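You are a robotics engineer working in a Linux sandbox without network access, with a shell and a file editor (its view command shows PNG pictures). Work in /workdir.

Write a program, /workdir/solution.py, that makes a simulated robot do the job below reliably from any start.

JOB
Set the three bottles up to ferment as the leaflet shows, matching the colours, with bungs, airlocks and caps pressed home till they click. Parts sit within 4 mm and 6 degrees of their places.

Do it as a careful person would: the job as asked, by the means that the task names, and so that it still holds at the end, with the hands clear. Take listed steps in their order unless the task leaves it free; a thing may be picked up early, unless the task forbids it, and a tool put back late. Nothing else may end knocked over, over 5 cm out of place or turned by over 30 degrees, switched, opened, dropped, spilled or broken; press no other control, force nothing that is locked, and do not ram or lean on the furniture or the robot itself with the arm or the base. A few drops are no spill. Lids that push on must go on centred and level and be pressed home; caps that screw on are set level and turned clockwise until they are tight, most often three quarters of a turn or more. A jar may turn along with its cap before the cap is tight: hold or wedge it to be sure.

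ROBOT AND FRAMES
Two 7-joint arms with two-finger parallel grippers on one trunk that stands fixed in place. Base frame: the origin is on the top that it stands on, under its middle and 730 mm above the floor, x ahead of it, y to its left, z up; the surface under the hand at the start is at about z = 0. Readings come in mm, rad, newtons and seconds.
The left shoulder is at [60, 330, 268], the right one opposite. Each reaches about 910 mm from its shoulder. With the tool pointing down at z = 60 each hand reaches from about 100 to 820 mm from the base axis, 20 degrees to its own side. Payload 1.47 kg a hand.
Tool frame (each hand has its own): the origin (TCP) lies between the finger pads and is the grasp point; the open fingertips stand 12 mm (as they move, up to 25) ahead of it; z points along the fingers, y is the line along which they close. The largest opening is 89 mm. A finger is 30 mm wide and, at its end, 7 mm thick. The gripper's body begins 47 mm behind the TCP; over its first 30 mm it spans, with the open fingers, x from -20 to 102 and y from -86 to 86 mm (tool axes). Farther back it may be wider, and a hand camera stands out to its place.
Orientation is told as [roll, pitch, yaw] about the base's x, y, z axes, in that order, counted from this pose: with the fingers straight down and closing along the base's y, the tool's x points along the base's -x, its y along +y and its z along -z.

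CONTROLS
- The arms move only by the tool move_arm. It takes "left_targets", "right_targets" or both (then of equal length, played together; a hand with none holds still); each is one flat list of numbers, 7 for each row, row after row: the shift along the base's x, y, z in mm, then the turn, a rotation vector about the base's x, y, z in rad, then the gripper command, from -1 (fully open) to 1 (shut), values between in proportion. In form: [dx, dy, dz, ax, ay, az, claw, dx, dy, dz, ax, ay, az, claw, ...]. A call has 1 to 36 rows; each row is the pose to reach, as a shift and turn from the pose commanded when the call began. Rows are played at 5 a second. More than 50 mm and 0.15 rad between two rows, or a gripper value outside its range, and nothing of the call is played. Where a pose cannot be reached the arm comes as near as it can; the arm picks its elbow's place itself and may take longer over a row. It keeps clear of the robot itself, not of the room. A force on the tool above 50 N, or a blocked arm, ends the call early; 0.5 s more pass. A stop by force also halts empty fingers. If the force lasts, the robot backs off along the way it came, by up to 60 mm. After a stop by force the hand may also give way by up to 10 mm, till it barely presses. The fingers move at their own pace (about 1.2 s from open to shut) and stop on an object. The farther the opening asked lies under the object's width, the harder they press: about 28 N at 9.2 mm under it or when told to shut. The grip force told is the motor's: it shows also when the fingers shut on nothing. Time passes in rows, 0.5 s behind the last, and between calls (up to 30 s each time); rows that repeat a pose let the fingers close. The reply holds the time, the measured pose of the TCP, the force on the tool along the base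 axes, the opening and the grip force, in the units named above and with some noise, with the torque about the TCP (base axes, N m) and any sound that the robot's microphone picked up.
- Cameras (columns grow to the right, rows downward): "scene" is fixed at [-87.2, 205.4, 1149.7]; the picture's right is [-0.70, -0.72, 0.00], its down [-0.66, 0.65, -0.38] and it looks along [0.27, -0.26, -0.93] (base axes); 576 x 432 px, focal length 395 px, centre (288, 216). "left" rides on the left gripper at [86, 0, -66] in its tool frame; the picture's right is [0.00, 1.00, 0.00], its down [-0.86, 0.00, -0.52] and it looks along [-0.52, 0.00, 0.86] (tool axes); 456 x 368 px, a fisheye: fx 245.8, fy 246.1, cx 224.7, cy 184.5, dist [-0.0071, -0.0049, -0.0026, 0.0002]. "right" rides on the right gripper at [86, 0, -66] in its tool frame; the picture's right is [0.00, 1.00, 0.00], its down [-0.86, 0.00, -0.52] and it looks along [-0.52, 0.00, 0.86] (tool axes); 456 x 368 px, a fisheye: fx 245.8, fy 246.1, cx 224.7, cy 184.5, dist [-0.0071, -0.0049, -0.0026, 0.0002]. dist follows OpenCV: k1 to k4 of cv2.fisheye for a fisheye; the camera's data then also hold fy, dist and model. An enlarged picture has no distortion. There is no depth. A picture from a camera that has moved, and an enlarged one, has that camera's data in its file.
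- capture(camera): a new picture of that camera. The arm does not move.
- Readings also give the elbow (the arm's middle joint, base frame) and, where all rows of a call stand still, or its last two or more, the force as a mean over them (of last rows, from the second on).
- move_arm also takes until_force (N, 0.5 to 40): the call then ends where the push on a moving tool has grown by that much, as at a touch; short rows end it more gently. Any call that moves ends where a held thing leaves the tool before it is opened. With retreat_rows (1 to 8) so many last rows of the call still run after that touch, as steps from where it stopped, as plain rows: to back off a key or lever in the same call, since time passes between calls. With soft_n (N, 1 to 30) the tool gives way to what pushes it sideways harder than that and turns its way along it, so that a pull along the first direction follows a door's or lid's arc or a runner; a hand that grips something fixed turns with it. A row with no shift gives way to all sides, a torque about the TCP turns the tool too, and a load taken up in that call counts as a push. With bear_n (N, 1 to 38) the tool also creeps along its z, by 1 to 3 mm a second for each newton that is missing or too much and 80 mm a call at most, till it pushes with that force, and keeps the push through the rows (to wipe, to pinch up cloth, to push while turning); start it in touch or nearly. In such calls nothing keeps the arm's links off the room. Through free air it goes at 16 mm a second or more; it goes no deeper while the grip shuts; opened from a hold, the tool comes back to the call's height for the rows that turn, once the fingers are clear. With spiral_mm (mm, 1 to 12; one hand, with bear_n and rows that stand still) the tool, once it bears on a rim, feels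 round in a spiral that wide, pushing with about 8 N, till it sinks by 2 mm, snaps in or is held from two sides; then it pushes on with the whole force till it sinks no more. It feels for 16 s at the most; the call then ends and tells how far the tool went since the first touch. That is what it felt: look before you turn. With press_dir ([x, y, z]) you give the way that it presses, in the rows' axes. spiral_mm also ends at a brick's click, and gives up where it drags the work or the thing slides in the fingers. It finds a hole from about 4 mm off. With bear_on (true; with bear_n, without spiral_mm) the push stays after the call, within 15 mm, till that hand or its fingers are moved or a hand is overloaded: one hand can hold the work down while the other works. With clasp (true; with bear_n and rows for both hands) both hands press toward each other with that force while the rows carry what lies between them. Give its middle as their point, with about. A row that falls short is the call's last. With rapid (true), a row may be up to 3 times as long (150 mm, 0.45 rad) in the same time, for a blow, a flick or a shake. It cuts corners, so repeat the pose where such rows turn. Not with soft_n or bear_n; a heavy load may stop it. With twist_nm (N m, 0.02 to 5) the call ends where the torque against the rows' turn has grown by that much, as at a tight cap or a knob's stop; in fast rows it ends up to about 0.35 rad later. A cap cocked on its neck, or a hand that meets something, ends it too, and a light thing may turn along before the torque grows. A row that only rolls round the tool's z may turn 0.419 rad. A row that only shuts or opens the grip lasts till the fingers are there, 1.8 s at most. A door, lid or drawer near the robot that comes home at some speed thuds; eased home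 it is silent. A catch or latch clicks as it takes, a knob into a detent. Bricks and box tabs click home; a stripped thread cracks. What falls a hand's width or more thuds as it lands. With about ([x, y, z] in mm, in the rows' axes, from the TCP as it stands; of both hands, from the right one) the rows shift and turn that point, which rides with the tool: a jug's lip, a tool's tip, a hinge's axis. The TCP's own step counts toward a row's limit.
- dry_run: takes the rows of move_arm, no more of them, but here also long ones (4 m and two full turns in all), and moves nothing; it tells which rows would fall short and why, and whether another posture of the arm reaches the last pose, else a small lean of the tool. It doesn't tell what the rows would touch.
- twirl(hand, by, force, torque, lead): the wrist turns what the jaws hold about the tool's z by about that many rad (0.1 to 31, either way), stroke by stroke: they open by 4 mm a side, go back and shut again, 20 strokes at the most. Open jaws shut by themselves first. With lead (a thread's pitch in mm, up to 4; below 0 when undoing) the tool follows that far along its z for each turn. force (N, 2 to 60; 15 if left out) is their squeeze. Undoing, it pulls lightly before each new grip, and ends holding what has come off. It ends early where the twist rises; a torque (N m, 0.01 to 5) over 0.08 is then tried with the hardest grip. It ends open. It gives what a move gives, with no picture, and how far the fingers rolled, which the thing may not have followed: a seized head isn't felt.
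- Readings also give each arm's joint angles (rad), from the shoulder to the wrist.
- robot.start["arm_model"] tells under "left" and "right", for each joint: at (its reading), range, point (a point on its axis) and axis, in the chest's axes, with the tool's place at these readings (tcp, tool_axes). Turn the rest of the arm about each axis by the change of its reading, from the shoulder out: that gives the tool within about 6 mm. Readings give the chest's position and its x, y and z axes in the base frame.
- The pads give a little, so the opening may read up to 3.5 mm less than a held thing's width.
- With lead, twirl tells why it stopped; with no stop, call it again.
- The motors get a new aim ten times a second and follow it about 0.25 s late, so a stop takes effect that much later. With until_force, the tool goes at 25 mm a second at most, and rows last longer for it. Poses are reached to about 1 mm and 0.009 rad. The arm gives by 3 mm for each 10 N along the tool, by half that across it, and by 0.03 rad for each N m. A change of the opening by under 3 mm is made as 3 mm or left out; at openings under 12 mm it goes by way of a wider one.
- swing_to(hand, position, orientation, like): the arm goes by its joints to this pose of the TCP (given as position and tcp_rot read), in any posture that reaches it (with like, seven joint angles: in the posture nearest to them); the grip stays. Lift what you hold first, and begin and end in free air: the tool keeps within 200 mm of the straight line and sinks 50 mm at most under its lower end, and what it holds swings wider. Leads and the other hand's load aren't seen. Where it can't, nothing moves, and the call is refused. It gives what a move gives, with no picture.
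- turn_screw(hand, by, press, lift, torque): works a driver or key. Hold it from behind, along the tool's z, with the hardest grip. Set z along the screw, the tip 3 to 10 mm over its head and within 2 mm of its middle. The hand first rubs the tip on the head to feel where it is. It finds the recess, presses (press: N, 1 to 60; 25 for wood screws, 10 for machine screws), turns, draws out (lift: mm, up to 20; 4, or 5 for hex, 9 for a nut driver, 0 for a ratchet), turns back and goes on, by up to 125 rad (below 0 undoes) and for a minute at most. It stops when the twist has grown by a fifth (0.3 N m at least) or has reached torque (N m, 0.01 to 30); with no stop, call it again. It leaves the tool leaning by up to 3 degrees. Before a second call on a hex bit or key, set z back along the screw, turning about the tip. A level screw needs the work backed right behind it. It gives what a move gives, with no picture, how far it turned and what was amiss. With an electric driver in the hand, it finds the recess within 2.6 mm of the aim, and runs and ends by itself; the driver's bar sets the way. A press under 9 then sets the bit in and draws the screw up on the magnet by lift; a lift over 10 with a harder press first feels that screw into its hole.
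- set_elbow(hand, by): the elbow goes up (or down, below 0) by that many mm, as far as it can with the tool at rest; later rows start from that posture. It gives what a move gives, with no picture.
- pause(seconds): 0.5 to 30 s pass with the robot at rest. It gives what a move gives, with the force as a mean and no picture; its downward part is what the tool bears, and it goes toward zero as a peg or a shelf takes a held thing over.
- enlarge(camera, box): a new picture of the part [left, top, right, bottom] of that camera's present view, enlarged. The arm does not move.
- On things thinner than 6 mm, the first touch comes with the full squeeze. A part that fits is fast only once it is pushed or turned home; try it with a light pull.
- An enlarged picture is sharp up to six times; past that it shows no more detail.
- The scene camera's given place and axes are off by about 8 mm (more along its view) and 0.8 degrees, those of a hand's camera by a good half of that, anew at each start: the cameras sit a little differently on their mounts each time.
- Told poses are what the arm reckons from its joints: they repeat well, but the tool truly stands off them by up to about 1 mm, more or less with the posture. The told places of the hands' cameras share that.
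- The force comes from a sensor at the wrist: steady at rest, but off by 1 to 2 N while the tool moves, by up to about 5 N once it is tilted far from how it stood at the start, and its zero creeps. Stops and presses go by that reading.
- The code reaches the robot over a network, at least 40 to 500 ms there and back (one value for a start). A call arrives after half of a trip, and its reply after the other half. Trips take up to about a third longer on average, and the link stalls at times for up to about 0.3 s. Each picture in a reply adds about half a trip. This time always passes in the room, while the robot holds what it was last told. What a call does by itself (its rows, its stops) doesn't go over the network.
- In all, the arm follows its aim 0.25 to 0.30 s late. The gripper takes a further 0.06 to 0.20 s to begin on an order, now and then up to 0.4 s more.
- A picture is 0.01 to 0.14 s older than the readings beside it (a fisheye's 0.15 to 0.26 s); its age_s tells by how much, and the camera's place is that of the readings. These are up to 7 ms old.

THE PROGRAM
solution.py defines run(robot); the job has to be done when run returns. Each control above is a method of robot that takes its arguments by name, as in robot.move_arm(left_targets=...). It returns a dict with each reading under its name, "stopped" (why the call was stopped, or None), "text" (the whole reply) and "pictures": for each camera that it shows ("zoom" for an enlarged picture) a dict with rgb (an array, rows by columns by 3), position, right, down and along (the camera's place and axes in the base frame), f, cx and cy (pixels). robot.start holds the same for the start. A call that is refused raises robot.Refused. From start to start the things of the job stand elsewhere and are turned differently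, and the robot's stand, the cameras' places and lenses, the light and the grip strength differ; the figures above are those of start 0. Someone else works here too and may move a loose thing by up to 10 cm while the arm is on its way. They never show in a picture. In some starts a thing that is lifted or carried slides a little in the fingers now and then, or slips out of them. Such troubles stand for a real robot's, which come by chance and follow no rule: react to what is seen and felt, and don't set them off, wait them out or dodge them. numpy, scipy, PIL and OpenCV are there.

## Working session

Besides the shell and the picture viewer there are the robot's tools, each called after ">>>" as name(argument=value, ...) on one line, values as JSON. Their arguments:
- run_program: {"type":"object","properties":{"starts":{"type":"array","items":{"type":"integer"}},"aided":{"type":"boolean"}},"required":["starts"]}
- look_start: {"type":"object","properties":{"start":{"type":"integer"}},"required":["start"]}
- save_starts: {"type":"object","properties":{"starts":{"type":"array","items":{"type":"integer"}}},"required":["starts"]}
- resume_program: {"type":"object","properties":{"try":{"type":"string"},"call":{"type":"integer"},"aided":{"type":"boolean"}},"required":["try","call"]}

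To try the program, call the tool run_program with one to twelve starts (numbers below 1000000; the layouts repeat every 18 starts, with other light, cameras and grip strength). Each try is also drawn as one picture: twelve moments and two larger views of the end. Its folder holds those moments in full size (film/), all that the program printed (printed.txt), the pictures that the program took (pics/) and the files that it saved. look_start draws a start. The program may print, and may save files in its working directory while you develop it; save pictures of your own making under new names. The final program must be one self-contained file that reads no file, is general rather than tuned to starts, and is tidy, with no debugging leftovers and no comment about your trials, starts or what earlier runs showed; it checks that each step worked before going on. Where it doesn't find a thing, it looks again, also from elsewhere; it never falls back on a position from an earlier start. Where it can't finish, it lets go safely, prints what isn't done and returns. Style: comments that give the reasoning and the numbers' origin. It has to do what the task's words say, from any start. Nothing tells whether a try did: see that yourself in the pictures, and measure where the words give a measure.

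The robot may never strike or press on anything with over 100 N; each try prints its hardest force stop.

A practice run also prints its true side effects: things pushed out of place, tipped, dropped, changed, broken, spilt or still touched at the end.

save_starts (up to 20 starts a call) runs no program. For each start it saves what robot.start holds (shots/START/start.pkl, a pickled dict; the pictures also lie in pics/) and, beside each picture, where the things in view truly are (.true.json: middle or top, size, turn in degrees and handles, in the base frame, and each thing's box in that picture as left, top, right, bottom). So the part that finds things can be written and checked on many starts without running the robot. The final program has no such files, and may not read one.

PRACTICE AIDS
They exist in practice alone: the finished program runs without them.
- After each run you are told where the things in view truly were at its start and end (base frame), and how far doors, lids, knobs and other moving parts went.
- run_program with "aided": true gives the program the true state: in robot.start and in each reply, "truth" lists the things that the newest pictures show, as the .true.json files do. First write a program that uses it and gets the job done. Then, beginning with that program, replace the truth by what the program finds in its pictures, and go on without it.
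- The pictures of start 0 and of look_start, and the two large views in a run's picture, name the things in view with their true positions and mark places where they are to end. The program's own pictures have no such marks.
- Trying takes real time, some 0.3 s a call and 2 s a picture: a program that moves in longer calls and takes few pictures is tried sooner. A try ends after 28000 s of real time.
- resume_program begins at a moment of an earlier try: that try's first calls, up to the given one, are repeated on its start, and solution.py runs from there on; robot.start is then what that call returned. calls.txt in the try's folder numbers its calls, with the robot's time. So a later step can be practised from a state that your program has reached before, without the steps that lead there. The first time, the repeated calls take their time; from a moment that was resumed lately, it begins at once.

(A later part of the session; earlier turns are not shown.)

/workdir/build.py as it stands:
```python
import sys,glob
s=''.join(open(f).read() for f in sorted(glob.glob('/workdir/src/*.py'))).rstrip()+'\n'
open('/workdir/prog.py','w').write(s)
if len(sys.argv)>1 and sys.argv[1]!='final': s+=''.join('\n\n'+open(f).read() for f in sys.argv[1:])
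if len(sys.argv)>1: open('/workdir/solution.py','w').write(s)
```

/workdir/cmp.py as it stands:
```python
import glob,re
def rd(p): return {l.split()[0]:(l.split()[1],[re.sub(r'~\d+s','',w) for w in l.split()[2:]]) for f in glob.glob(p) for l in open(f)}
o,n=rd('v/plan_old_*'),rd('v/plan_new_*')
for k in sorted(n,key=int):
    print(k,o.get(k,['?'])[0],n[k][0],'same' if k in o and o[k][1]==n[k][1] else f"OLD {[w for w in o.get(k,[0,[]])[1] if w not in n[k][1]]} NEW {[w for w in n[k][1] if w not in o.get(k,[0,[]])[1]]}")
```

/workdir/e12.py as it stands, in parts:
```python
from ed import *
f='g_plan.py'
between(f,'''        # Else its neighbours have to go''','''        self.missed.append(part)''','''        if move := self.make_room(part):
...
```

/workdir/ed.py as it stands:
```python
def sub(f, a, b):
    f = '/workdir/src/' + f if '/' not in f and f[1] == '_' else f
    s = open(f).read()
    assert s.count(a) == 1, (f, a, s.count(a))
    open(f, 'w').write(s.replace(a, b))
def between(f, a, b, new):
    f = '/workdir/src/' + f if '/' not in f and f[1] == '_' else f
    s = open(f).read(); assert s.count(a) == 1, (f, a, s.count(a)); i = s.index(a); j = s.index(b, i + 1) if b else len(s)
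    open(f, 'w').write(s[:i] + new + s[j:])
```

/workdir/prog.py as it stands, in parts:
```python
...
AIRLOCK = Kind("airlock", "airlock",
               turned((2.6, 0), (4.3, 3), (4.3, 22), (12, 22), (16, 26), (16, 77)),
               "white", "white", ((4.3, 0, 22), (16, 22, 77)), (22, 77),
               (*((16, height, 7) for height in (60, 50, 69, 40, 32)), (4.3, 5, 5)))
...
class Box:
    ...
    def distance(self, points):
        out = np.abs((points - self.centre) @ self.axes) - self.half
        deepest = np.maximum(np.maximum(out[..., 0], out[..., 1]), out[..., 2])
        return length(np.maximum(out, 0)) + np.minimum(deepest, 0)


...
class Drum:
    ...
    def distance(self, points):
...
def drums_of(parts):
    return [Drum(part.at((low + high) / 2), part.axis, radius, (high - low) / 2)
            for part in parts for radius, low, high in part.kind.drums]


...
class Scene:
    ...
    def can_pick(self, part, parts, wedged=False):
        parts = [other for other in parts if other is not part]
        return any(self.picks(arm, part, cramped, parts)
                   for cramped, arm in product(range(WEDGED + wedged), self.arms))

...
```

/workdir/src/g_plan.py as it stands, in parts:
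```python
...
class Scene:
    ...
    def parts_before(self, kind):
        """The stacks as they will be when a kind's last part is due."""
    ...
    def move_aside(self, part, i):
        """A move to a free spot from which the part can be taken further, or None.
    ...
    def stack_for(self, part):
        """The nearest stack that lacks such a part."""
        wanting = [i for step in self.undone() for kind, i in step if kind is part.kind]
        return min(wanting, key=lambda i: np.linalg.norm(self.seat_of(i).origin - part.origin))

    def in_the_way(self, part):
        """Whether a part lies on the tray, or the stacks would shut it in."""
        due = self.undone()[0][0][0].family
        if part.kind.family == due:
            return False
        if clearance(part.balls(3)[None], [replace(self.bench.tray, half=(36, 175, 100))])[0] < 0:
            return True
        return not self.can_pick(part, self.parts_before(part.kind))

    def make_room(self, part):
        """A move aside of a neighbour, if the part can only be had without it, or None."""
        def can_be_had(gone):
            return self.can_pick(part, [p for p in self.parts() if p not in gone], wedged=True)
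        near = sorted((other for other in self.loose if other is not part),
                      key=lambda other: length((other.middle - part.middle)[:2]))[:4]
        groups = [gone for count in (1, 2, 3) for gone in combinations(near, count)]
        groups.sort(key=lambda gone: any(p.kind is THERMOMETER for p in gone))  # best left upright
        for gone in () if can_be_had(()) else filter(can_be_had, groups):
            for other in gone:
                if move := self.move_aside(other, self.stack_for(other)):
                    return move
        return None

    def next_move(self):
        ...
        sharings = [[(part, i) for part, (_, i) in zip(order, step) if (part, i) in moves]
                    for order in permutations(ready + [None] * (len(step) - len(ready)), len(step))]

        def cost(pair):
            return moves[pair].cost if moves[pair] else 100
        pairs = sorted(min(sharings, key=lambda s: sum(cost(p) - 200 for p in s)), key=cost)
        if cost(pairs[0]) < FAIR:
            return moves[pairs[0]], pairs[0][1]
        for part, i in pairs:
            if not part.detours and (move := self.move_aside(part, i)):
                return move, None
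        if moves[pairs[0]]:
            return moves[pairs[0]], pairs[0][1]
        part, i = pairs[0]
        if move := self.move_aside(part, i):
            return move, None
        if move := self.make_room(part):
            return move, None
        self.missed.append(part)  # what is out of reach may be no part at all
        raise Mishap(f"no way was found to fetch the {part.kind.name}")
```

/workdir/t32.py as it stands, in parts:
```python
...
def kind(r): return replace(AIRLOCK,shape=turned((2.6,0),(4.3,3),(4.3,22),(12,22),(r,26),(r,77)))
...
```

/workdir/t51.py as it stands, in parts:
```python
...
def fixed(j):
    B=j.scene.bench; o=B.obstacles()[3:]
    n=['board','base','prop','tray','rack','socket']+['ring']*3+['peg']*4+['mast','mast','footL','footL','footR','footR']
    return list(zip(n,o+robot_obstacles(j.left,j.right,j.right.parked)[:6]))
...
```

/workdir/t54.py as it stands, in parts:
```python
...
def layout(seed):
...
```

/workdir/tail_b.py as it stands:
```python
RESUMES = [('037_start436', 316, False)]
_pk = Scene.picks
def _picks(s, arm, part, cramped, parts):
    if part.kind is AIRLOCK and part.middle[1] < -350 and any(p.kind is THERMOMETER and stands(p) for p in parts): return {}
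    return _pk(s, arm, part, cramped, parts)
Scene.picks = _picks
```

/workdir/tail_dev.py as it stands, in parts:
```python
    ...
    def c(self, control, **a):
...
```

```bash
cd /workdir; head -n 32 runs/038_start436/log.txt | cut -c1-200; python3 build.py tail_dev.py tail_b.py
```

```text
[316] == next_move 28s right airlock [ 428.7 -395.3   16.3] -> None [470.  30.  16.] cost 19.9 head/tilt [array([-177.,    0.]), array([-178.,    0.])] contact 38.5 hc 14.375
[317] R move [0. 0. 0.] rot 0.0 uf=None t=498.9 at [ 264.6 -473.7  480.4] w=81.6 g=0.2 F=[-0.2, 0.4, -0.1]  
[318] L swing to [483.7 163.9 354. ] t=500.8 at [484.  164.7 354.5] w=14.0 g=0.1 F=[0.3, -0.1, 0.0]  
[319] L swing to [454.1 467.8 402. ] t=503.5 at [454.2 467.1 402. ] w=14.0 g=0.0 F=[0.2, 0.1, 0.1]  
[320] L swing to [250.1 659.  450. ] t=505.3 at [249.8 658.3 450. ] w=14.0 g=0.1 F=[0.1, 0.2, 0.2]  
[321] R swing to [ 417.8 -395.8  122. ] t=509.4 at [ 417.8 -396.   121.5] w=81.6 g=0.1 F=[-0.1, 0.2, 0.3]  
[322] R move [0. 0. 0.] rot 0.0 uf=None t=510.3 at [ 417.9 -396.3  121.8] w=81.6 g=0.0 F=[-0.2, 0.1, 0.2]  
[323]   FIT review cap sup 0.95 d=[-1.7  0.4 -0.1] dang=0.0 o=[ 394.2 -294.1   -0. ] tilt=0.0 
[323]   FIT review airlock sup 0.60 d=[-1.8 -0.8 -0. ] dang=1.5 o=[ 429.8 -434.6   16. ] tilt=90.0 
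[323]   FIT review airlock sup 0.60 d=[-1.5 -0.9 -0.9] dang=2.0 o=[ 429.6 -434.6   16.6] tilt=91.9 
[324] R move [ -1.8  -1.2 -52. ] rot 1.5 uf=6 t=513.6 at [ 416.1 -396.6   69.9] w=81.6 g=0.0 F=[-0.5, 0.2, 0.2]  
[325]   FIT fetch airlock sup 0.84 d=[-0.   0.1  0.2] dang=0.1 o=[ 429.9 -434.4   16.2] tilt=90.0 
[325]   FIT fetch airlock sup 0.87 d=[-0.5  0.   0.9] dang=0.7 o=[ 429.2 -434.5   17.3] tilt=90.6 
[325]   FIT fetch airlock sup 0.84 d=[-0.   0.   0.2] dang=0.0 o=[ 429.9 -434.4   16.2] tilt=90.0 
[325]   FIT fetch airlock sup 0.87 d=[-0.5 -0.1  0.7] dang=0.7 o=[ 429.2 -434.5   17.3] tilt=90.6 
[325]   FIT fetch airlock sup 0.72 d=[-0.  -0.1  0.2] dang=0.1 o=[ 429.8 -434.5   16.2] tilt=90.0 
[325]   FIT fetch airlock sup 0.73 d=[-0.3 -0.1  0.4] dang=0.6 o=[ 429.4 -434.6   16.9] tilt=90.5 
[326] R move [ -0.    0.  -44.4] rot 0.1 uf=6 t=516.4 at [ 415.7 -396.8   24.9] w=81.6 g=0.0 F=[-0.4, 0.7, -0.2]  
[327] R move [0. 0. 0.] rot 0.0 uf=None t=517.6 at [ 416.1 -397.    26.2] w=76.8 g=24.3 F=[0.2, 0.4, 0.6]  
[328] R move [ 0.   0.  96.4] rot 0.0 uf=None t=519.5 at [ 416.  -396.5  122.4] w=76.8 g=23.9 F=[-0.3, 0.2, -0.6]  
[329]   FIT measure_load airlock sup 0.94 d=[-0.1  0.2  0. ] dang=0.0 o=[ 429.6 -433.9  112.2] tilt=89.9 
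[329] == fetch 28s True
[330] R swing to [ 415.9 -396.   330. ] t=521.5 at [ 416.  -396.5  330. ] w=76.8 g=23.8 F=[-0.7, -0.2, 0.0]  
[331] R swing to [ 492.7 -208.   330. ] t=525.1 at [ 492.3 -207.6  329.4] w=76.8 g=24.0 F=[-0.3, 0.2, 0.2]  
[332] R swing to [459.   29.8 330. ] t=528.8 at [458.5  30.1 330.1] w=76.8 g=23.8 F=[0.0, 0.5, 0.0]  
[333] R swing to [459.   29.7 159. ] t=530.2 at [458.9  29.5 158.2] w=76.8 g=24.4 F=[0.0, 0.5, 0.0]  
[334] R move [0. 0. 0.] rot 0.0 uf=None t=531.0 at [458.7  29.5 159. ] w=76.8 g=23.9 F=[-0.1, 0.5, 0.1]  
[336]   FIT measure_load airlock sup 0.99 d=[-0.1  0.2  0. ] dang=0.1 o=[470.7  -8.2 149.1] tilt=90.1 
[337] R move [  0.8  -0.3 -98.1] rot 0.0 uf=4 t=535.9 at [459.9  29.6  60.9] w=76.8 g=24.2 F=[-0.2, 0.6, -0.2]  
[338] R move [ -0.4  -0.4 -39. ] rot 0.0 uf=4 t=538.7 at [459.7  29.3  26.4] w=76.8 g=24.2 F=[-0.3, 0.0, 0.9] STOP stopped in row 10 (right hand): the force on the tool changed by as much as was asked
[339] R move [0. 0. 0.] rot 0.0 uf=None t=539.8 at [459.7  29.3  26.3] w=81.2 g=0.1 F=[-0.2, 0.3, 0.2]  
[340] R move [  0.    0.  132.6] rot 0.0 uf=None t=542.0 at [459.3  28.6 159. ] w=81.2 g=0.0 F=[0.1, 0.3, -0.1]  
```

>>> resume_program(try="037_start436", call=316)

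```text
start 436: the program ran to its end; ended at 1016 s after 340 calls; force stops 0; side effects: none; picture: runs/039_start436/film.png
truly, at the start (base frame, mm): plum wine bottle middle [190.0, 403.0, 75.0], turned 1.0 degrees; airlock float middle [49.0, 101.0, 24.0], turned -137.0 degrees; cider bottle middle [464.0, 193.0, 75.0], turned 132.0 degrees; airlock float middle [161.0, 124.0, 24.0], turned 58.0 degrees; gooseberry wine bottle middle [406.0, 87.0, 75.0], turned 43.0 degrees; airlock float middle [177.0, -316.0, 24.0], turned 162.0 degrees; thermometer middle [320.0, -430.0, 84.0], turned -86.0 degrees; purple bung middle [114.0, 209.0, 15.0], turned -46.0 degrees; airlock middle [394.0, -27.0, 16.0], turned -12.0 degrees; dust cap middle [77.0, -216.0, 8.0], turned 125.0 degrees; yellow bung middle [107.0, 35.0, 15.0], turned 23.0 degrees; airlock middle [149.0, -236.0, 16.0], turned -38.0 degrees; dust cap middle [222.0, -456.0, 8.0], turned -68.0 degrees; green bung middle [183.0, 38.0, 15.0], turned -97.0 degrees; airlock middle [427.0, -397.0, 16.0], turned -176.0 degrees; dust cap middle [395.0, -295.0, 8.0], turned -169.0 degrees
truly, at the end (base frame, mm): plum wine bottle middle [290.0, 105.0, 93.0], turned -14.0 degrees; airlock float middle [291.0, 1.0, 213.0], turned -169.0 degrees; cider bottle middle [290.0, 0.0, 93.0], turned 132.0 degrees; airlock float middle [291.0, 105.0, 213.0], turned 12.0 degrees; gooseberry wine bottle middle [290.0, -106.0, 93.0], turned 43.0 degrees; airlock float middle [288.0, -107.0, 213.0], turned 148.0 degrees; thermometer middle [290.0, -169.0, 90.0], turned -93.0 degrees; purple bung middle [290.0, 105.0, 169.0], turned 158.0 degrees; airlock middle [290.0, 105.0, 201.0], turned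 -57.0 degrees; dust cap middle [290.0, 105.0, 238.0], turned -160.0 degrees; yellow bung middle [290.0, 0.0, 169.0], turned 38.0 degrees; airlock middle [290.0, -106.0, 201.0], turned 80.0 degrees; dust cap middle [290.0, -106.0, 238.0], turned 50.0 degrees; green bung middle [290.0, -106.0, 169.0], turned -158.0 degrees; airlock middle [290.0, 0.0, 201.0], turned -110.0 degrees; dust cap middle [290.0, 0.0, 238.0], turned 61.0 degrees
taking the thermometer aside
taking the airlock aside
taking the airlock to the yellow ring
taking the float to the purple ring
taking the float to the yellow ring
taking the float to the green ring
taking the cap to the purple ring
the cap is not where it was
taking the cap to the yellow ring
taking the cap to the green ring
taking the cap to the purple ring
taking the thermometer aside
taking the thermometer to the socket
done
```

```bash
cd /workdir; python3 build.py final; cat v/rand_?.txt | wc -l; grep -h -E "FAIL|NOWAY|CRASH" v/rand_?.txt | cut -c1-600; python3 cmp.py | tail -n 1
```

```text
18
17 311s 295s same
```

```bash
cd /workdir; while [ $(cat v/rand_?.txt | wc -l) -lt 80 ] && pgrep -f t54.py >/dev/null; do sleep 20; done; echo ready
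```

```text
Still running in the background as job /tmp/bash_jobs.1000/0ecfdecf32f5 (pid 13992).
```

```bash
cd /workdir; sleep 540; cat v/rand_?.txt | wc -l; grep -h -E "FAIL|NOWAY|CRASH" v/rand_?.txt | cut -c1-600; cat v/rand_?.txt | awk '{print $2}' | tr -d s | sort -n | tail -n 5 | tr '\n' ' '
```

```text
60
230 235 237 253 299 
```

```bash
cd /workdir; cat v/rand_?.txt | wc -l; grep -h -E "FAIL|NOWAY|CRASH" v/rand_?.txt | cut -c1-700; grep -c "the[LR]>(" v/rand_?.txt; cat v/rand_?.txt | awk '{print NF-2}' | sort -n | uniq -c | tr '\n' ';'; cat v/rand_?.txt | tr ' ' '\n' | grep -E ">.*:(1[89]|[2-9][0-9])" | head -30 | tr '\n' ' '
```

```text
80
68 78s pluL>0:2 gooL>2:2 cidR>1:2 greR>2:3 purR>0:3 yelL>1:4 airR>2:9/45,-45h50 capR>(220,-270,0):7/-15,-15h7.5 capR>(470,-295,0):2 capR>(470,-295,0):2 capR>(470,-295,0):2 capR>(470,-295,0):2 capR>(470,-295,0):2 floL>(220,-70,0):2 floL>(220,-70,0):2 floL>(220,-70,0):2 floL>(220,-70,0):2 floL>(220,-70,0):2 capL>(220,-245,0):4/-15,-15h7.5 capL>(220,-245,0):4/-15,-15h7.5 capL>(220,-245,0):4/-15,-15h7.5 capL>(220,-245,0):4/-15,-15h7.5 FAIL no way was found to fetch the airlock[(array([ 500., -130.,   16.]), array([-0.9, -0.4,  0. ])), (array([ 494., -171.,   16.]), array([0.9, 0.4, 0. ]))]
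v/rand_a.txt:0
v/rand_b.txt:0
      8 16;     20 17;     40 18;     11 19;      1 46;airL>(570,130,90):20/15,15h50 airL>(470,205,90):19h38.5 
```

```bash
cd /workdir; export OMP_NUM_THREADS=1; cat > t55.py <<'E'
from t54 import *
j,S=layout(int(sys.argv[1])); B=S.bench
X,Y=np.meshgrid(700-np.arange(700),-np.arange(1200)+600,indexing='ij'); c=np.full((700,1200,3),255,np.uint8)
for z,g in ((5,200),(15,170),(30,110)):
    for _,o in fixed(j): c[o.distance(np.dstack([X,Y,0*X+z]))<0]=g
for p in S.loose:
    col={'bottle':(0,140,0),'bung':(200,0,200),'airlock':(0,0,0),'float':(255,80,0),'cap':(0,0,255),'thermometer':(0,200,200)}[p.kind.family]
    for d in drums_of([p]): c[d.distance(np.dstack([X,Y,0*X+d.centre[2]]))<0]=col
cv2.imwrite('v/lay.png',c)
A=[p for p in S.loose if p.kind is AIRLOCK]
for p in A: print(p.middle,[S.can_pick(p,ps,w) for ps in (S.loose,A,[]) for w in (False,True)])
E
python3 t55.py 68
```

```text
[ 499.9  -130.2    16.14] [False, False, False, False, True, True]
[299.99  12.66  15.98] [True, True, True, True, True, True]
[ 493.76 -171.08   16.14] [False, True, False, True, True, True]
```

View /workdir/v/lay.png

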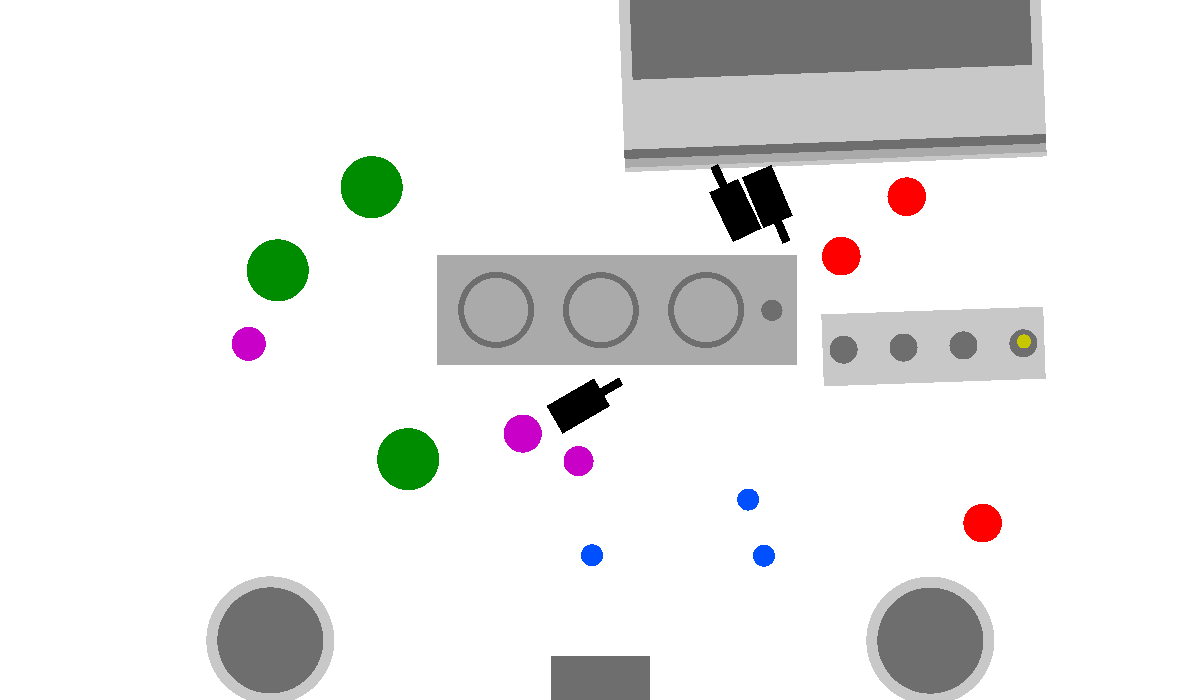

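```bash
cd /workdir; export OMP_NUM_THREADS=1; pkill -f t54.py; cat v/rand_?.txt > v/rand_first.txt; cat > e13.py <<'E'
from ed import *
f='g_plan.py'
sub(f,'''        return not self.can_pick(part, self.parts_before(part.kind))
''','''        stacks = self.parts_before(part.kind)
        return not (self.can_pick(part, stacks)
                    and self.can_pick(part, stacks + self.loose, wedged=True))
''')
sub(f,'"""Whether a part lies on the tray, or the stacks would shut it in."""','"""Whether a part lies on the tray, or the stacks and its neighbours would shut it in."""')
sub(f,'''        for gone in () if can_be_had(()) else filter(can_be_had, groups):
            for other in gone:
                if move := self.move_aside(other, self.stack_for(other)):
                    return move
''','''        for gone in filter(can_be_had, groups):
            for other in gone:
                hinders = not can_be_had(set(gone) - {other})
                if hinders and (move := self.move_aside(other, self.stack_for(other))):
                    return move
''')
sub(f,'''        part, i = pairs[0]
        if move := self.move_aside(part, i):
            return move, None
        if move := self.make_room(part):
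            return move, None
''','''        for part, i in pairs:
            if move := self.move_aside(part, i) or self.make_room(part):
                return move, None
        part, _ = pairs[0]
''')
E
python3 e13.py && python3 build.py && awk 'length>100' src/*.py; sed -n '/def in_the_way/,$p' src/g_plan.py; timeout 500 python3 t54.py 68 | cut -c1-600
```

```text
    def in_the_way(self, part):
        """Whether a part lies on the tray, or the stacks and its neighbours would shut it in."""
        due = self.undone()[0][0][0].family
        if part.kind.family == due:
            return False
        if clearance(part.balls(3)[None], [replace(self.bench.tray, half=(36, 175, 100))])[0] < 0:
            return True
        stacks = self.parts_before(part.kind)
        return not (self.can_pick(part, stacks)
                    and self.can_pick(part, stacks + self.loose, wedged=True))

    def make_room(self, part):
        """A move aside of a neighbour, if the part can only be had without it, or None."""
        def can_be_had(gone):
            return self.can_pick(part, [p for p in self.parts() if p not in gone], wedged=True)
        near = sorted((other for other in self.loose if other is not part),
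                      key=lambda other: length((other.middle - part.middle)[:2]))[:4]
        groups = [gone for count in (1, 2, 3) for gone in combinations(near, count)]
        groups.sort(key=lambda gone: any(p.kind is THERMOMETER for p in gone))  # best left upright
        for gone in filter(can_be_had, groups):
            for other in gone:
                hinders = not can_be_had(set(gone) - {other})
                if hinders and (move := self.move_aside(other, self.stack_for(other))):
                    return move
        return None

    def next_move(self):
        """The next move, and the stack that it leads to, which is None for a move aside."""
        step, self.memo = self.undone()[0], {}
        for part in self.loose:
            if not part.vetted and self.in_the_way(part):
                if move := self.move_aside(part, self.stack_for(part)):
                    return move, None
            part.vetted = True
        ready = [part for part in self.loose if any(part.kind is kind for kind, _ in step)]
        moves = {(part, i): self.move_home(part, i, self.parts())
                 for part in ready for kind, i in step if kind is part.kind}
        if not moves:
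            self.missed.clear()  # one of those may have been right after all
            raise Mishap(f"no {step[0][0].name} is to be seen")
        # Share the parts out so that the fewest need a detour, and begin with the easiest.
        sharings = [[(part, i) for part, (_, i) in zip(order, step) if (part, i) in moves]
                    for order in permutations(ready + [None] * (len(step) - len(ready)), len(step))]

        def cost(pair):
            return moves[pair].cost if moves[pair] else 100
        pairs = sorted(min(sharings, key=lambda s: sum(cost(p) - 200 for p in s)), key=cost)
        if cost(pairs[0]) < FAIR:
            return moves[pairs[0]], pairs[0][1]
        for part, i in pairs:
            if not part.detours and (move := self.move_aside(part, i)):
                return move, None
        if moves[pairs[0]]:
            return moves[pairs[0]], pairs[0][1]
        for part, i in pairs:
            if move := self.move_aside(part, i) or self.make_room(part):
                return move, None
        part, _ = pairs[0]
        self.missed.append(part)  # what is out of reach may be no part at all
        raise Mishap(f"no way was found to fetch the {part.kind.name}")


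68 119s airL>(245,-70,90):24/30,30h38.5 gooL>2:2 pluL>0:2 cidR>1:2 greR>2:3 purR>0:3 yelL>1:4 airR>2:9/45,-45h50 airL>1:13/-30,60 airL>(570,80,90):5h40 airL>0:8/45,-45 floL>1:4 floL>2:4 floL>0:6/-15,-15h42 capR>0:3 capR>1:3 capR>2:13/-30,-30h7.5 theR>3:3/-15,-15
```

```bash
cd /workdir; python3 build.py final; export OMP_NUM_THREADS=1; nohup sh -c 'python3 t8.py 0 1 2 3 4 5 6 7 8 > v/plan_new_a.txt 2>&1; python3 t54.py r 80 180 2 > v/rand_a.txt 2>&1' >/dev/null 2>&1 &
cd /workdir; OMP_NUM_THREADS=1 nohup sh -c 'python3 t8.py 9 10 11 12 13 14 15 16 17 > v/plan_new_b.txt 2>&1; python3 t54.py r 81 180 2 > v/rand_b.txt 2>&1' >/dev/null 2>&1 &
sleep 1
```

```text
(no output)
```

```bash
sleep 30; while pgrep -f "python3 t(8|54).py" >/dev/null; do sleep 20; done; echo ready
```

```text
Still running in the background as job /tmp/bash_jobs.1000/f526dec6d2e7 (pid 16327).
```

```bash
sleep 570; cd /workdir; python3 cmp.py | cut -c1-400
```

```text
0 89s 81s same
1 74s 72s same
2 107s 99s same
3 68s 62s same
4 90s 93s same
5 112s 117s same
6 128s 103s same
7 156s 105s same
8 158s 113s same
9 135s 124s same
10 161s 152s same
11 111s 100s same
12 112s 100s same
13 175s 116s same
14 142s 95s same
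15 77s 75s same
16 130s 120s same
17 311s 267s same
```

```bash
sleep 575
```

```text
(no output)
```

```bash
sleep 575
```

```text
(no output)
```

```bash
sleep 570; cd /workdir; cat v/rand_[ab].txt | wc -l; grep -h -E "FAIL|NOWAY|CRASH" v/rand_[ab].txt | cut -c1-700
```

```text
60
```

```bash
sleep 575
```

```text
(no output)
```

```bash
cd /workdir; for i in $(seq 55); do pgrep -f "^python3 t54" >/dev/null || break; sleep 10; done; cat v/rand_[ab].txt | wc -l; grep -h -E "FAIL|NOWAY|CRASH" v/rand_[ab].txt | cut -c1-700; cat v/rand_[ab].txt | awk '{print NF-2}' | sort -n | uniq -c | tr '\n' ';'; pgrep -af t54 | cut -c1-120
```

```text
91
      6 16;     39 17;     32 18;     13 19;      1 20;16309 sh -c python3 t8.py 0 1 2 3 4 5 6 7 8 > v/plan_new_a.txt 2>&1; python3 t54.py r 80 180 2 > v/rand_a.txt 2>&1
16310 sh -c python3 t8.py 9 10 11 12 13 14 15 16 17 > v/plan_new_b.txt 2>&1; python3 t54.py r 81 180 2 > v/rand_b.txt 2>
```

```bash
cd /workdir; pkill -f t54.py; python3 build.py final; md5sum solution.py; awk 'length>100' solution.py | wc -l; python3 -c "import solution; print('ok')"; python3 -m pyflakes solution.py 2>&1 | head -5; tail -n 9 solution.py; cp solution.py solution_v4.py; diff solution_v3.py solution.py | grep '^>' | cut -c1-130
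```

```text
fe25d7293c547162f4f0d9bfa5a9e4bb  solution.py
0
ok
python3.13: No module named pyflakes

def run(robot):
    job = Job(robot)
    try:
        job.work()
    finally:
        job.finish()
        left = job.left_to_do()
        print("not done: " + "; ".join(left) if left else "done")
> from itertools import combinations, permutations, product
> # Holds for ever more cramped places: how far off the middle of a pad (30 wide) they have the
> # part, by how much the tips stop short, the tilts' offset in notches, and the share of the
> # usual gap and margins that they keep. The last is for a part that can be had in no other way.
> CRAMPED = [((0,), (0,), 0, 1), ((0, -8, 8), (0, 3), 0, 1), ((0, -8, 8), (0, 3), 0.5, 1),
>            ((0, -6, 6, -11, 11), (0, 5), 0, 0.5)]
> WEDGED = len(CRAMPED) - 1
> DESCENT = np.array([1, 0.6, 0.3, 0.1, 0])  # where the hand's way down to a part is checked
>     care: float = 1.0  # the share of the usual gap and margins that it keeps
> 
>     @property
>     def opening(self):
>         """That of the fingers as they pass the part."""
>         return self.width + 2 * GAP * self.care
>     """Holds in which only the pads touch, for one degree of CRAMPED."""
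>     asides, shorts, offset, care = CRAMPED[cramped]
>     holds, size = [], kind.shape.length
>     for aside, short in product(asides, shorts):
>         cost = abs(aside) / 8 + short / 2 + 16 * (1 - care)
>         grips = enumerate(kind.grips if cramped else kind.grips[:2])
>         for (rank, (radius, contact, past)), lean in product(grips, np.arange(-12, 12) + offset):
>             axis = np.array([np.sin(lean * NOTCH), 0, -np.cos(lean * NOTCH)])
>             point = np.array([aside, 0, fingertip(2 * radius) - max(past - short, 1.5)])
>             part = Part(kind, point - axis * contact, axis)
>             if clearance(hand_balls(2 * radius + 3.2)[None], drums_of([part]))[0] >= 0:
>                 holds.append(Hold(part, contact, lean * NOTCH, 2 * radius,
>                                   cost + 0.5 * rank + 3 * (radius < 5), care))
>         if cramped and size + 2 * GAP < FULL_OPENING:  # one that lies along something: by its ends
>             for sign, tilt in product((-1, 1), (np.arange(-3, 4) + offset) * NOTCH):
>                 origin = np.array([aside, -sign * size / 2, fingertip(size) - 7 + short])
>                 part = Part(kind, origin, np.array([0.0, sign, 0.0]))
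>                 holds.append(Hold(part, size / 2, tilt, size, cost + 5, care))
> def hand_room(position, axes, width, care, obstacles):
>     closed, opened, body = (carried(balls, position, axes) for balls in
>                             (finger_balls(width), finger_balls(width + 2 * GAP * care), HAND_BODY))
>     share = [1, 1, 1, 1, care]
>     return np.array([clearance(closed, obstacles[:1]),
>                      clearance(np.hstack([closed, opened]) * share, obstacles[1:]),
>                      clearance(body * share, obstacles)])
>     width, care = np.array([hold.width for hold in holds])[index], holds[0].care
>     floor, fingers, body = hand_room(position[now], axes[now], width[now], care, near)
>     q, room, strain, hand = upper, ROOMY, 0, finger_balls(width[now] + 2 * GAP * care)
>     for share in DESCENT:
>             valid &= clearance(carried(balls * [1, 1, 1, 1, care], there, axes[now]), near) >= 0
>     def can_pick(self, part, parts, wedged=False):
>                    for cramped, arm in product(range(WEDGED + wedged), self.arms))
>         moves, degrees = [], enumerate((EASY, FAIR, np.inf))
>         for cramped, good_enough in degrees if self.can_pick(part, parts) else [(WEDGED, np.inf)]:
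>         if part.detours >= 5 or not self.can_pick(part, present, wedged=True):
>         """Whether a part lies on the tray, or the stacks and its neighbours would shut it in."""
>         stacks = self.parts_before(part.kind)
>         return not (self.can_pick(part, stacks)
>                     and self.can_pick(part, stacks + self.loose, wedged=True))
> 
>     def make_room(self, part):
>         """A move aside of a neighbour, if the part can only be had without it, or None."""
>         def can_be_had(gone):
>             return self.can_pick(part, [p for p in self.parts() if p not in gone], wedged=True)
>         near = sorted((other for other in self.loose if other is not part),
>                       key=lambda other: length((other.middle - part.middle)[:2]))[:4]
>         groups = [gone for count in (1, 2, 3) for gone in combinations(near, count)]
>         groups.sort(key=lambda gone: any(p.kind is THERMOMETER for p in gone))  # best left upright
>         for gone in filter(can_be_had, groups):
>             for other in gone:
>                 hinders = not can_be_had(set(gone) - {other})
>                 if hinders and (move := self.move_aside(other, self.stack_for(other))):
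>                     return move
>         return None
>         for part, i in pairs:
>             if move := self.move_aside(part, i) or self.make_room(part):
>                 return move, None
>         part, _ = pairs[0]
>     def has_room(self, move):
>         """Whether the hand still fits round the part and on its way down, by the latest sight."""
>         hold, (position, axes) = move.pick.hold, move.pick.pose_at(move.part)
>         way = position + np.outer(move.pick.rise * DESCENT, UP)
>         return hand_room(way, np.array([axes] * len(way)), hold.width, hold.care,
>                          self.obstacles(move.arm, move.part)).min() > -1
> 
>         arm.set_opening(hold.opening)
>         tight = hold.care < 1 or not self.has_room(move)
>         if arm.move(position + hover, axes, hold=2, until_force=6 if tight else None):
>             raise Mishap(f"the hand met something over the {part.kind.name}")
>         if not self.has_room(move):
>         position, axes = stance.pose_at(part)
>         move.arm.set_opening(move.pick.hold.opening)
```

>>> run_program(starts=[452,453,454,455,457])

```text
start 452: the program ran to its end; ended at 998 s after 655 calls; force stops 0; side effects: none; picture: runs/040_start452/film.png
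truly, at the start (base frame, mm): plum wine bottle middle [431.0, 367.0, 75.0], turned -141.0 degrees; airlock float middle [486.0, -19.0, 24.0], turned -95.0 degrees; cider bottle middle [188.0, 364.0, 75.0], turned 104.0 degrees; airlock float middle [583.0, -36.0, 24.0], turned -97.0 degrees; gooseberry wine bottle middle [343.0, 233.0, 75.0], turned -101.0 degrees; airlock float middle [282.0, -112.0, 24.0], turned -69.0 degrees; thermometer middle [457.0, -439.0, 84.0], turned -80.0 degrees; purple bung middle [280.0, 92.0, 15.0], turned -180.0 degrees; airlock middle [315.0, -301.0, 16.0], turned 2.0 degrees; dust cap middle [246.0, -175.0, 8.0], turned 35.0 degrees; yellow bung middle [478.0, 72.0, 15.0], turned 102.0 degrees; airlock middle [336.0, 9.0, 34.0], turned -24.0 degrees; dust cap middle [214.0, -417.0, 8.0], turned -80.0 degrees; green bung middle [221.0, 218.0, 15.0], turned 176.0 degrees; airlock middle [482.0, -80.0, 16.0], turned 148.0 degrees; dust cap middle [298.0, -435.0, 8.0], turned -121.0 degrees
truly, at the end (base frame, mm): plum wine bottle middle [390.0, 106.0, 93.0], turned -141.0 degrees; airlock float middle [392.0, 106.0, 213.0], turned -122.0 degrees; cider bottle middle [391.0, 0.0, 93.0], turned 103.0 degrees; airlock float middle [390.0, 2.0, 213.0], turned -172.0 degrees; gooseberry wine bottle middle [391.0, -105.0, 93.0], turned -102.0 degrees; airlock float middle [391.0, -105.0, 213.0], turned 65.0 degrees; thermometer middle [390.0, -170.0, 90.0], turned 160.0 degrees; purple bung middle [390.0, 106.0, 169.0], turned 45.0 degrees; airlock middle [390.0, 106.0, 201.0], turned 49.0 degrees; dust cap middle [391.0, -105.0, 238.0], turned -84.0 degrees; yellow bung middle [391.0, 0.0, 169.0], turned 74.0 degrees; airlock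 middle [391.0, 0.0, 201.0], turned 70.0 degrees; dust cap middle [391.0, 0.0, 238.0], turned 39.0 degrees; green bung middle [391.0, -105.0, 169.0], turned 176.0 degrees; airlock middle [391.0, -105.0, 201.0], turned 40.0 degrees; dust cap middle [390.0, 106.0, 238.0], turned -61.0 degrees
taking the airlock aside
taking the plum bottle to the purple ring
taking the gooseberry bottle to the green ring
taking the cider bottle to the yellow ring
taking the purple bung to the purple ring
taking the yellow bung to the yellow ring
taking the green bung to the green ring
taking the airlock to the yellow ring
taking the airlock to the purple ring
taking the airlock aside
the fingers met something beside the airlock
taking the airlock aside
taking the airlock to the green ring
taking the float to the green ring
taking the float to the yellow ring
taking the float to the purple ring
taking the cap to the green ring
taking the cap to the purple ring
taking the cap to the yellow ring
taking the thermometer to the socket
done

start 453: the program ran to its end; ended at 949 s after 546 calls; force stops 0; side effects: none; picture: runs/040_start453/film.png
truly, at the start (base frame, mm): plum wine bottle middle [497.0, 466.0, 75.0], turned -53.0 degrees; airlock float middle [480.0, 81.0, 24.0], turned 23.0 degrees; cider bottle middle [265.0, 339.0, 75.0], turned 0.0 degrees; airlock float middle [179.0, -29.0, 24.0], turned -4.0 degrees; gooseberry wine bottle middle [168.0, 465.0, 75.0], turned 95.0 degrees; airlock float middle [161.0, 249.0, 24.0], turned -52.0 degrees; thermometer middle [383.0, -268.0, 84.0], turned -81.0 degrees; purple bung middle [263.0, 249.0, 15.0], turned -26.0 degrees; airlock middle [185.0, 90.0, 16.0], turned -115.0 degrees; dust cap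 middle [475.0, -82.0, 8.0], turned 151.0 degrees; yellow bung middle [150.0, 150.0, 15.0], turned 95.0 degrees; airlock middle [440.0, -255.0, 16.0], turned -136.0 degrees; dust cap middle [235.0, -59.0, 8.0], turned 40.0 degrees; green bung middle [268.0, 577.0, 15.0], turned -57.0 degrees; airlock middle [477.0, -141.0, 16.0], turned -37.0 degrees; dust cap middle [117.0, -202.0, 8.0], turned 2.0 degrees
truly, at the end (base frame, mm): plum wine bottle middle [391.0, 305.0, 93.0], turned -53.0 degrees; airlock float middle [391.0, 95.0, 213.0], turned -9.0 degrees; cider bottle middle [390.0, 200.0, 93.0], turned 15.0 degrees; airlock float middle [391.0, 304.0, 213.0], turned -5.0 degrees; gooseberry wine bottle middle [390.0, 95.0, 93.0], turned 79.0 degrees; airlock float middle [390.0, 200.0, 213.0], turned 39.0 degrees; thermometer middle [389.0, 30.0, 90.0], turned -97.0 degrees; purple bung middle [391.0, 305.0, 169.0], turned 34.0 degrees; airlock middle [390.0, 95.0, 201.0], turned -13.0 degrees; dust cap middle [390.0, 95.0, 238.0], turned 90.0 degrees; yellow bung middle [390.0, 200.0, 169.0], turned 109.0 degrees; airlock middle [390.0, 200.0, 201.0], turned -155.0 degrees; dust cap middle [390.0, 200.0, 238.0], turned 55.0 degrees; green bung middle [390.0, 95.0, 169.0], turned -73.0 degrees; airlock middle [391.0, 305.0, 201.0], turned 77.0 degrees; dust cap middle [391.0, 305.0, 238.0], turned -28.0 degrees
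taking the plum bottle to the purple ring
taking the cider bottle to the yellow ring
taking the gooseberry bottle to the green ring
taking the green bung to the green ring
taking the yellow bung to the yellow ring
taking the purple bung to the purple ring
taking the airlock to the green ring
taking the airlock to the yellow ring
taking the airlock to the purple ring
taking the float to the purple ring
taking the float to the green ring
taking the float to the yellow ring
taking the cap to the green ring
taking the cap to the yellow ring
taking the cap to the purple ring
taking the thermometer to the socket
done

start 454: the program ran to its end; ended at 878 s after 581 calls; force stops 0; side effects: none; picture: runs/040_start454/film.png
truly, at the start (base frame, mm): plum wine bottle middle [190.0, 403.0, 75.0], turned 1.0 degrees; airlock float middle [49.0, 101.0, 24.0], turned -137.0 degrees; cider bottle middle [464.0, 193.0, 75.0], turned 132.0 degrees; airlock float middle [161.0, 124.0, 24.0], turned 58.0 degrees; gooseberry wine bottle middle [406.0, 87.0, 75.0], turned 43.0 degrees; airlock float middle [178.0, -316.0, 24.0], turned 162.0 degrees; thermometer middle [320.0, -430.0, 84.0], turned -86.0 degrees; purple bung middle [114.0, 209.0, 15.0], turned -46.0 degrees; airlock middle [394.0, -27.0, 16.0], turned -12.0 degrees; dust cap middle [77.0, -216.0, 8.0], turned 125.0 degrees; yellow bung middle [107.0, 35.0, 15.0], turned 23.0 degrees; airlock middle [149.0, -236.0, 16.0], turned -38.0 degrees; dust cap middle [222.0, -455.0, 8.0], turned -68.0 degrees; green bung middle [183.0, 38.0, 15.0], turned -97.0 degrees; airlock middle [427.0, -397.0, 16.0], turned -176.0 degrees; dust cap middle [395.0, -295.0, 8.0], turned -169.0 degrees
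truly, at the end (base frame, mm): plum wine bottle middle [290.0, 105.0, 93.0], turned -14.0 degrees; airlock float middle [291.0, 0.0, 213.0], turned -169.0 degrees; cider bottle middle [290.0, 1.0, 93.0], turned 132.0 degrees; airlock float middle [292.0, 106.0, 213.0], turned 12.0 degrees; gooseberry wine bottle middle [290.0, -105.0, 93.0], turned 43.0 degrees; airlock float middle [291.0, -105.0, 213.0], turned 146.0 degrees; thermometer middle [290.0, -170.0, 90.0], turned -130.0 degrees; purple bung middle [290.0, 105.0, 169.0], turned -46.0 degrees; airlock middle [290.0, 1.0, 201.0], turned 1.0 degrees; dust cap middle [290.0, -105.0, 238.0], turned 35.0 degrees; yellow bung middle [290.0, 1.0, 169.0], turned 38.0 degrees; airlock middle [290.0, -105.0, 201.0], turned -13.0 degrees; dust cap middle [290.0, 1.0, 238.0], turned -23.0 degrees; green bung middle [290.0, -105.0, 169.0], turned -157.0 degrees; airlock middle [290.0, 105.0, 201.0], turned -61.0 degrees; dust cap middle [290.0, 105.0, 238.0], turned -34.0 degrees
taking the gooseberry bottle to the green ring
taking the cider bottle to the yellow ring
taking the plum bottle to the purple ring
taking the green bung to the green ring
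taking the yellow bung to the yellow ring
taking the purple bung to the purple ring
taking the purple bung to the purple ring
taking the airlock to the yellow ring
taking the airlock to the green ring
taking the airlock aside
taking the airlock aside
taking the airlock to the purple ring
taking the float to the purple ring
taking the float to the yellow ring
taking the float to the green ring
taking the cap to the purple ring
taking the cap to the yellow ring
taking the cap to the green ring
taking the thermometer to the socket
done

start 455: the program ran to its end; ended at 1072 s after 682 calls; force stops 0; side effects: none; picture: runs/040_start455/film.png
truly, at the start (base frame, mm): plum wine bottle middle [531.0, 393.0, 75.0], turned -102.0 degrees; airlock float middle [492.0, -38.0, 24.0], turned 33.0 degrees; cider bottle middle [287.0, 200.0, 75.0], turned -99.0 degrees; airlock float middle [296.0, -166.0, 24.0], turned -15.0 degrees; gooseberry wine bottle middle [301.0, 329.0, 75.0], turned 115.0 degrees; airlock float middle [297.0, 102.0, 24.0], turned 58.0 degrees; thermometer middle [380.0, -425.0, 84.0], turned -90.0 degrees; purple bung middle [404.0, 213.0, 15.0], turned 87.0 degrees; airlock middle [469.0, -237.0, 16.0], turned -144.0 degrees; dust cap middle [500.0, -115.0, 8.0], turned -47.0 degrees; yellow bung middle [258.0, -54.0, 15.0], turned -126.0 degrees; airlock middle [492.0, -336.0, 16.0], turned -33.0 degrees; dust cap middle [453.0, -306.0, 8.0], turned -73.0 degrees; green bung middle [176.0, -45.0, 15.0], turned 7.0 degrees; airlock middle [246.0, -306.0, 16.0], turned 67.0 degrees; dust cap middle [266.0, -403.0, 8.0], turned 122.0 degrees
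truly, at the end (base frame, mm): plum wine bottle middle [390.0, 105.0, 93.0], turned -36.0 degrees; airlock float middle [390.0, -106.0, 213.0], turned 17.0 degrees; cider bottle middle [390.0, 0.0, 93.0], turned -114.0 degrees; airlock float middle [391.0, 105.0, 213.0], turned -15.0 degrees; gooseberry wine bottle middle [390.0, -105.0, 93.0], turned 175.0 degrees; airlock float middle [391.0, 2.0, 213.0], turned -79.0 degrees; thermometer middle [389.0, -170.0, 90.0], turned -135.0 degrees; purple bung middle [390.0, 105.0, 169.0], turned 43.0 degrees; airlock middle [390.0, -105.0, 201.0], turned -27.0 degrees; dust cap middle [390.0, 105.0, 238.0], turned 170.0 degrees; yellow bung middle [390.0, 0.0, 169.0], turned -66.0 degrees; airlock middle [390.0, 105.0, 201.0], turned -17.0 degrees; dust cap middle [390.0, 0.0, 238.0], turned -73.0 degrees; green bung middle [390.0, -105.0, 169.0], turned 8.0 degrees; airlock middle [390.0, 0.0, 201.0], turned 33.0 degrees; dust cap middle [390.0, -105.0, 238.0], turned 137.0 degrees
taking the cider bottle to the yellow ring
taking the plum bottle to the purple ring
stopped in row 5 (left hand): the held thing left the tool
taking the gooseberry bottle to the green ring
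taking the plum bottle aside
stopped in row 4 (left hand): the held thing left the tool
taking the plum bottle aside
taking the plum bottle to the purple ring
taking the yellow bung to the yellow ring
taking the green bung to the green ring
taking the purple bung to the purple ring
taking the airlock to the green ring
taking the airlock to the purple ring
taking the airlock aside
taking the airlock to the yellow ring
taking the float to the purple ring
taking the float to the green ring
taking the float to the yellow ring
taking the cap to the yellow ring
taking the cap to the purple ring
taking the cap to the green ring
taking the thermometer to the socket
done

start 457: the program ran to its end; ended at 1450 s after 932 calls; force stops 0; side effects: none; picture: runs/040_start457/film.png
truly, at the start (base frame, mm): plum wine bottle middle [566.0, 128.0, 75.0], turned 35.0 degrees; airlock float middle [171.0, -273.0, 24.0], turned -42.0 degrees; cider bottle middle [166.0, 127.0, 75.0], turned 178.0 degrees; airlock float middle [294.0, 150.0, 24.0], turned 178.0 degrees; gooseberry wine bottle middle [596.0, 259.0, 75.0], turned -58.0 degrees; airlock float middle [284.0, -351.0, 24.0], turned 70.0 degrees; thermometer middle [364.0, -447.0, 84.0], turned -90.0 degrees; purple bung middle [268.0, 350.0, 15.0], turned -166.0 degrees; airlock middle [206.0, -354.0, 31.0], turned 34.0 degrees; dust cap middle [494.0, -114.0, 8.0], turned 3.0 degrees; yellow bung middle [154.0, -83.0, 15.0], turned 87.0 degrees; airlock middle [500.0, -35.0, 16.0], turned -57.0 degrees; dust cap middle [477.0, -299.0, 8.0], turned 13.0 degrees; green bung middle [575.0, 12.0, 15.0], turned 151.0 degrees; airlock middle [402.0, -99.0, 57.0], turned 136.0 degrees; dust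 cap middle [197.0, -361.0, 8.0], turned 35.0 degrees
truly, at the end (base frame, mm): plum wine bottle middle [390.0, 105.0, 93.0], turned 35.0 degrees; airlock float middle [390.0, 104.0, 213.0], turned 6.0 degrees; cider bottle middle [391.0, 0.0, 93.0], turned 178.0 degrees; airlock float middle [391.0, 1.0, 213.0], turned -15.0 degrees; gooseberry wine bottle middle [390.0, -105.0, 93.0], turned -103.0 degrees; airlock float middle [390.0, -106.0, 213.0], turned 71.0 degrees; thermometer middle [388.0, -170.0, 90.0], turned -120.0 degrees; purple bung middle [390.0, 105.0, 169.0], turned -136.0 degrees; airlock middle [390.0, -105.0, 201.0], turned 101.0 degrees; dust cap middle [390.0, 105.0, 238.0], turned 2.0 degrees; yellow bung middle [391.0, 0.0, 169.0], turned 56.0 degrees; airlock middle [390.0, 105.0, 201.0], turned 88.0 degrees; dust cap middle [390.0, -105.0, 238.0], turned 74.0 degrees; green bung middle [390.0, -105.0, 169.0], turned 165.0 degrees; airlock middle [391.0, 0.0, 201.0], turned -141.0 degrees; dust cap middle [391.0, 0.0, 238.0], turned 20.0 degrees
taking the airlock aside
taking the plum bottle to the purple ring
taking the gooseberry bottle to the green ring
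taking the cider bottle to the yellow ring
taking the green bung to the green ring
taking the yellow bung to the yellow ring
taking the purple bung to the purple ring
taking the airlock to the purple ring
stopped in row 5 (left hand): the held thing left the tool
taking the airlock to the purple ring
taking the airlock to the green ring
the right arm fell short of a pose
taking the airlock aside
taking the airlock to the green ring
taking the airlock aside
taking the airlock to the yellow ring
the airlock is not where it was
taking the airlock to the yellow ring
the airlock is not in its place
taking the airlock to the yellow ring
stopped in row 5 (left hand): the held thing left the tool
taking the airlock to the yellow ring
taking the float to the yellow ring
taking the float to the green ring
taking the float to the purple ring
taking the cap to the green ring
taking the cap to the purple ring
taking the cap to the yellow ring
taking the thermometer to the socket
done
```

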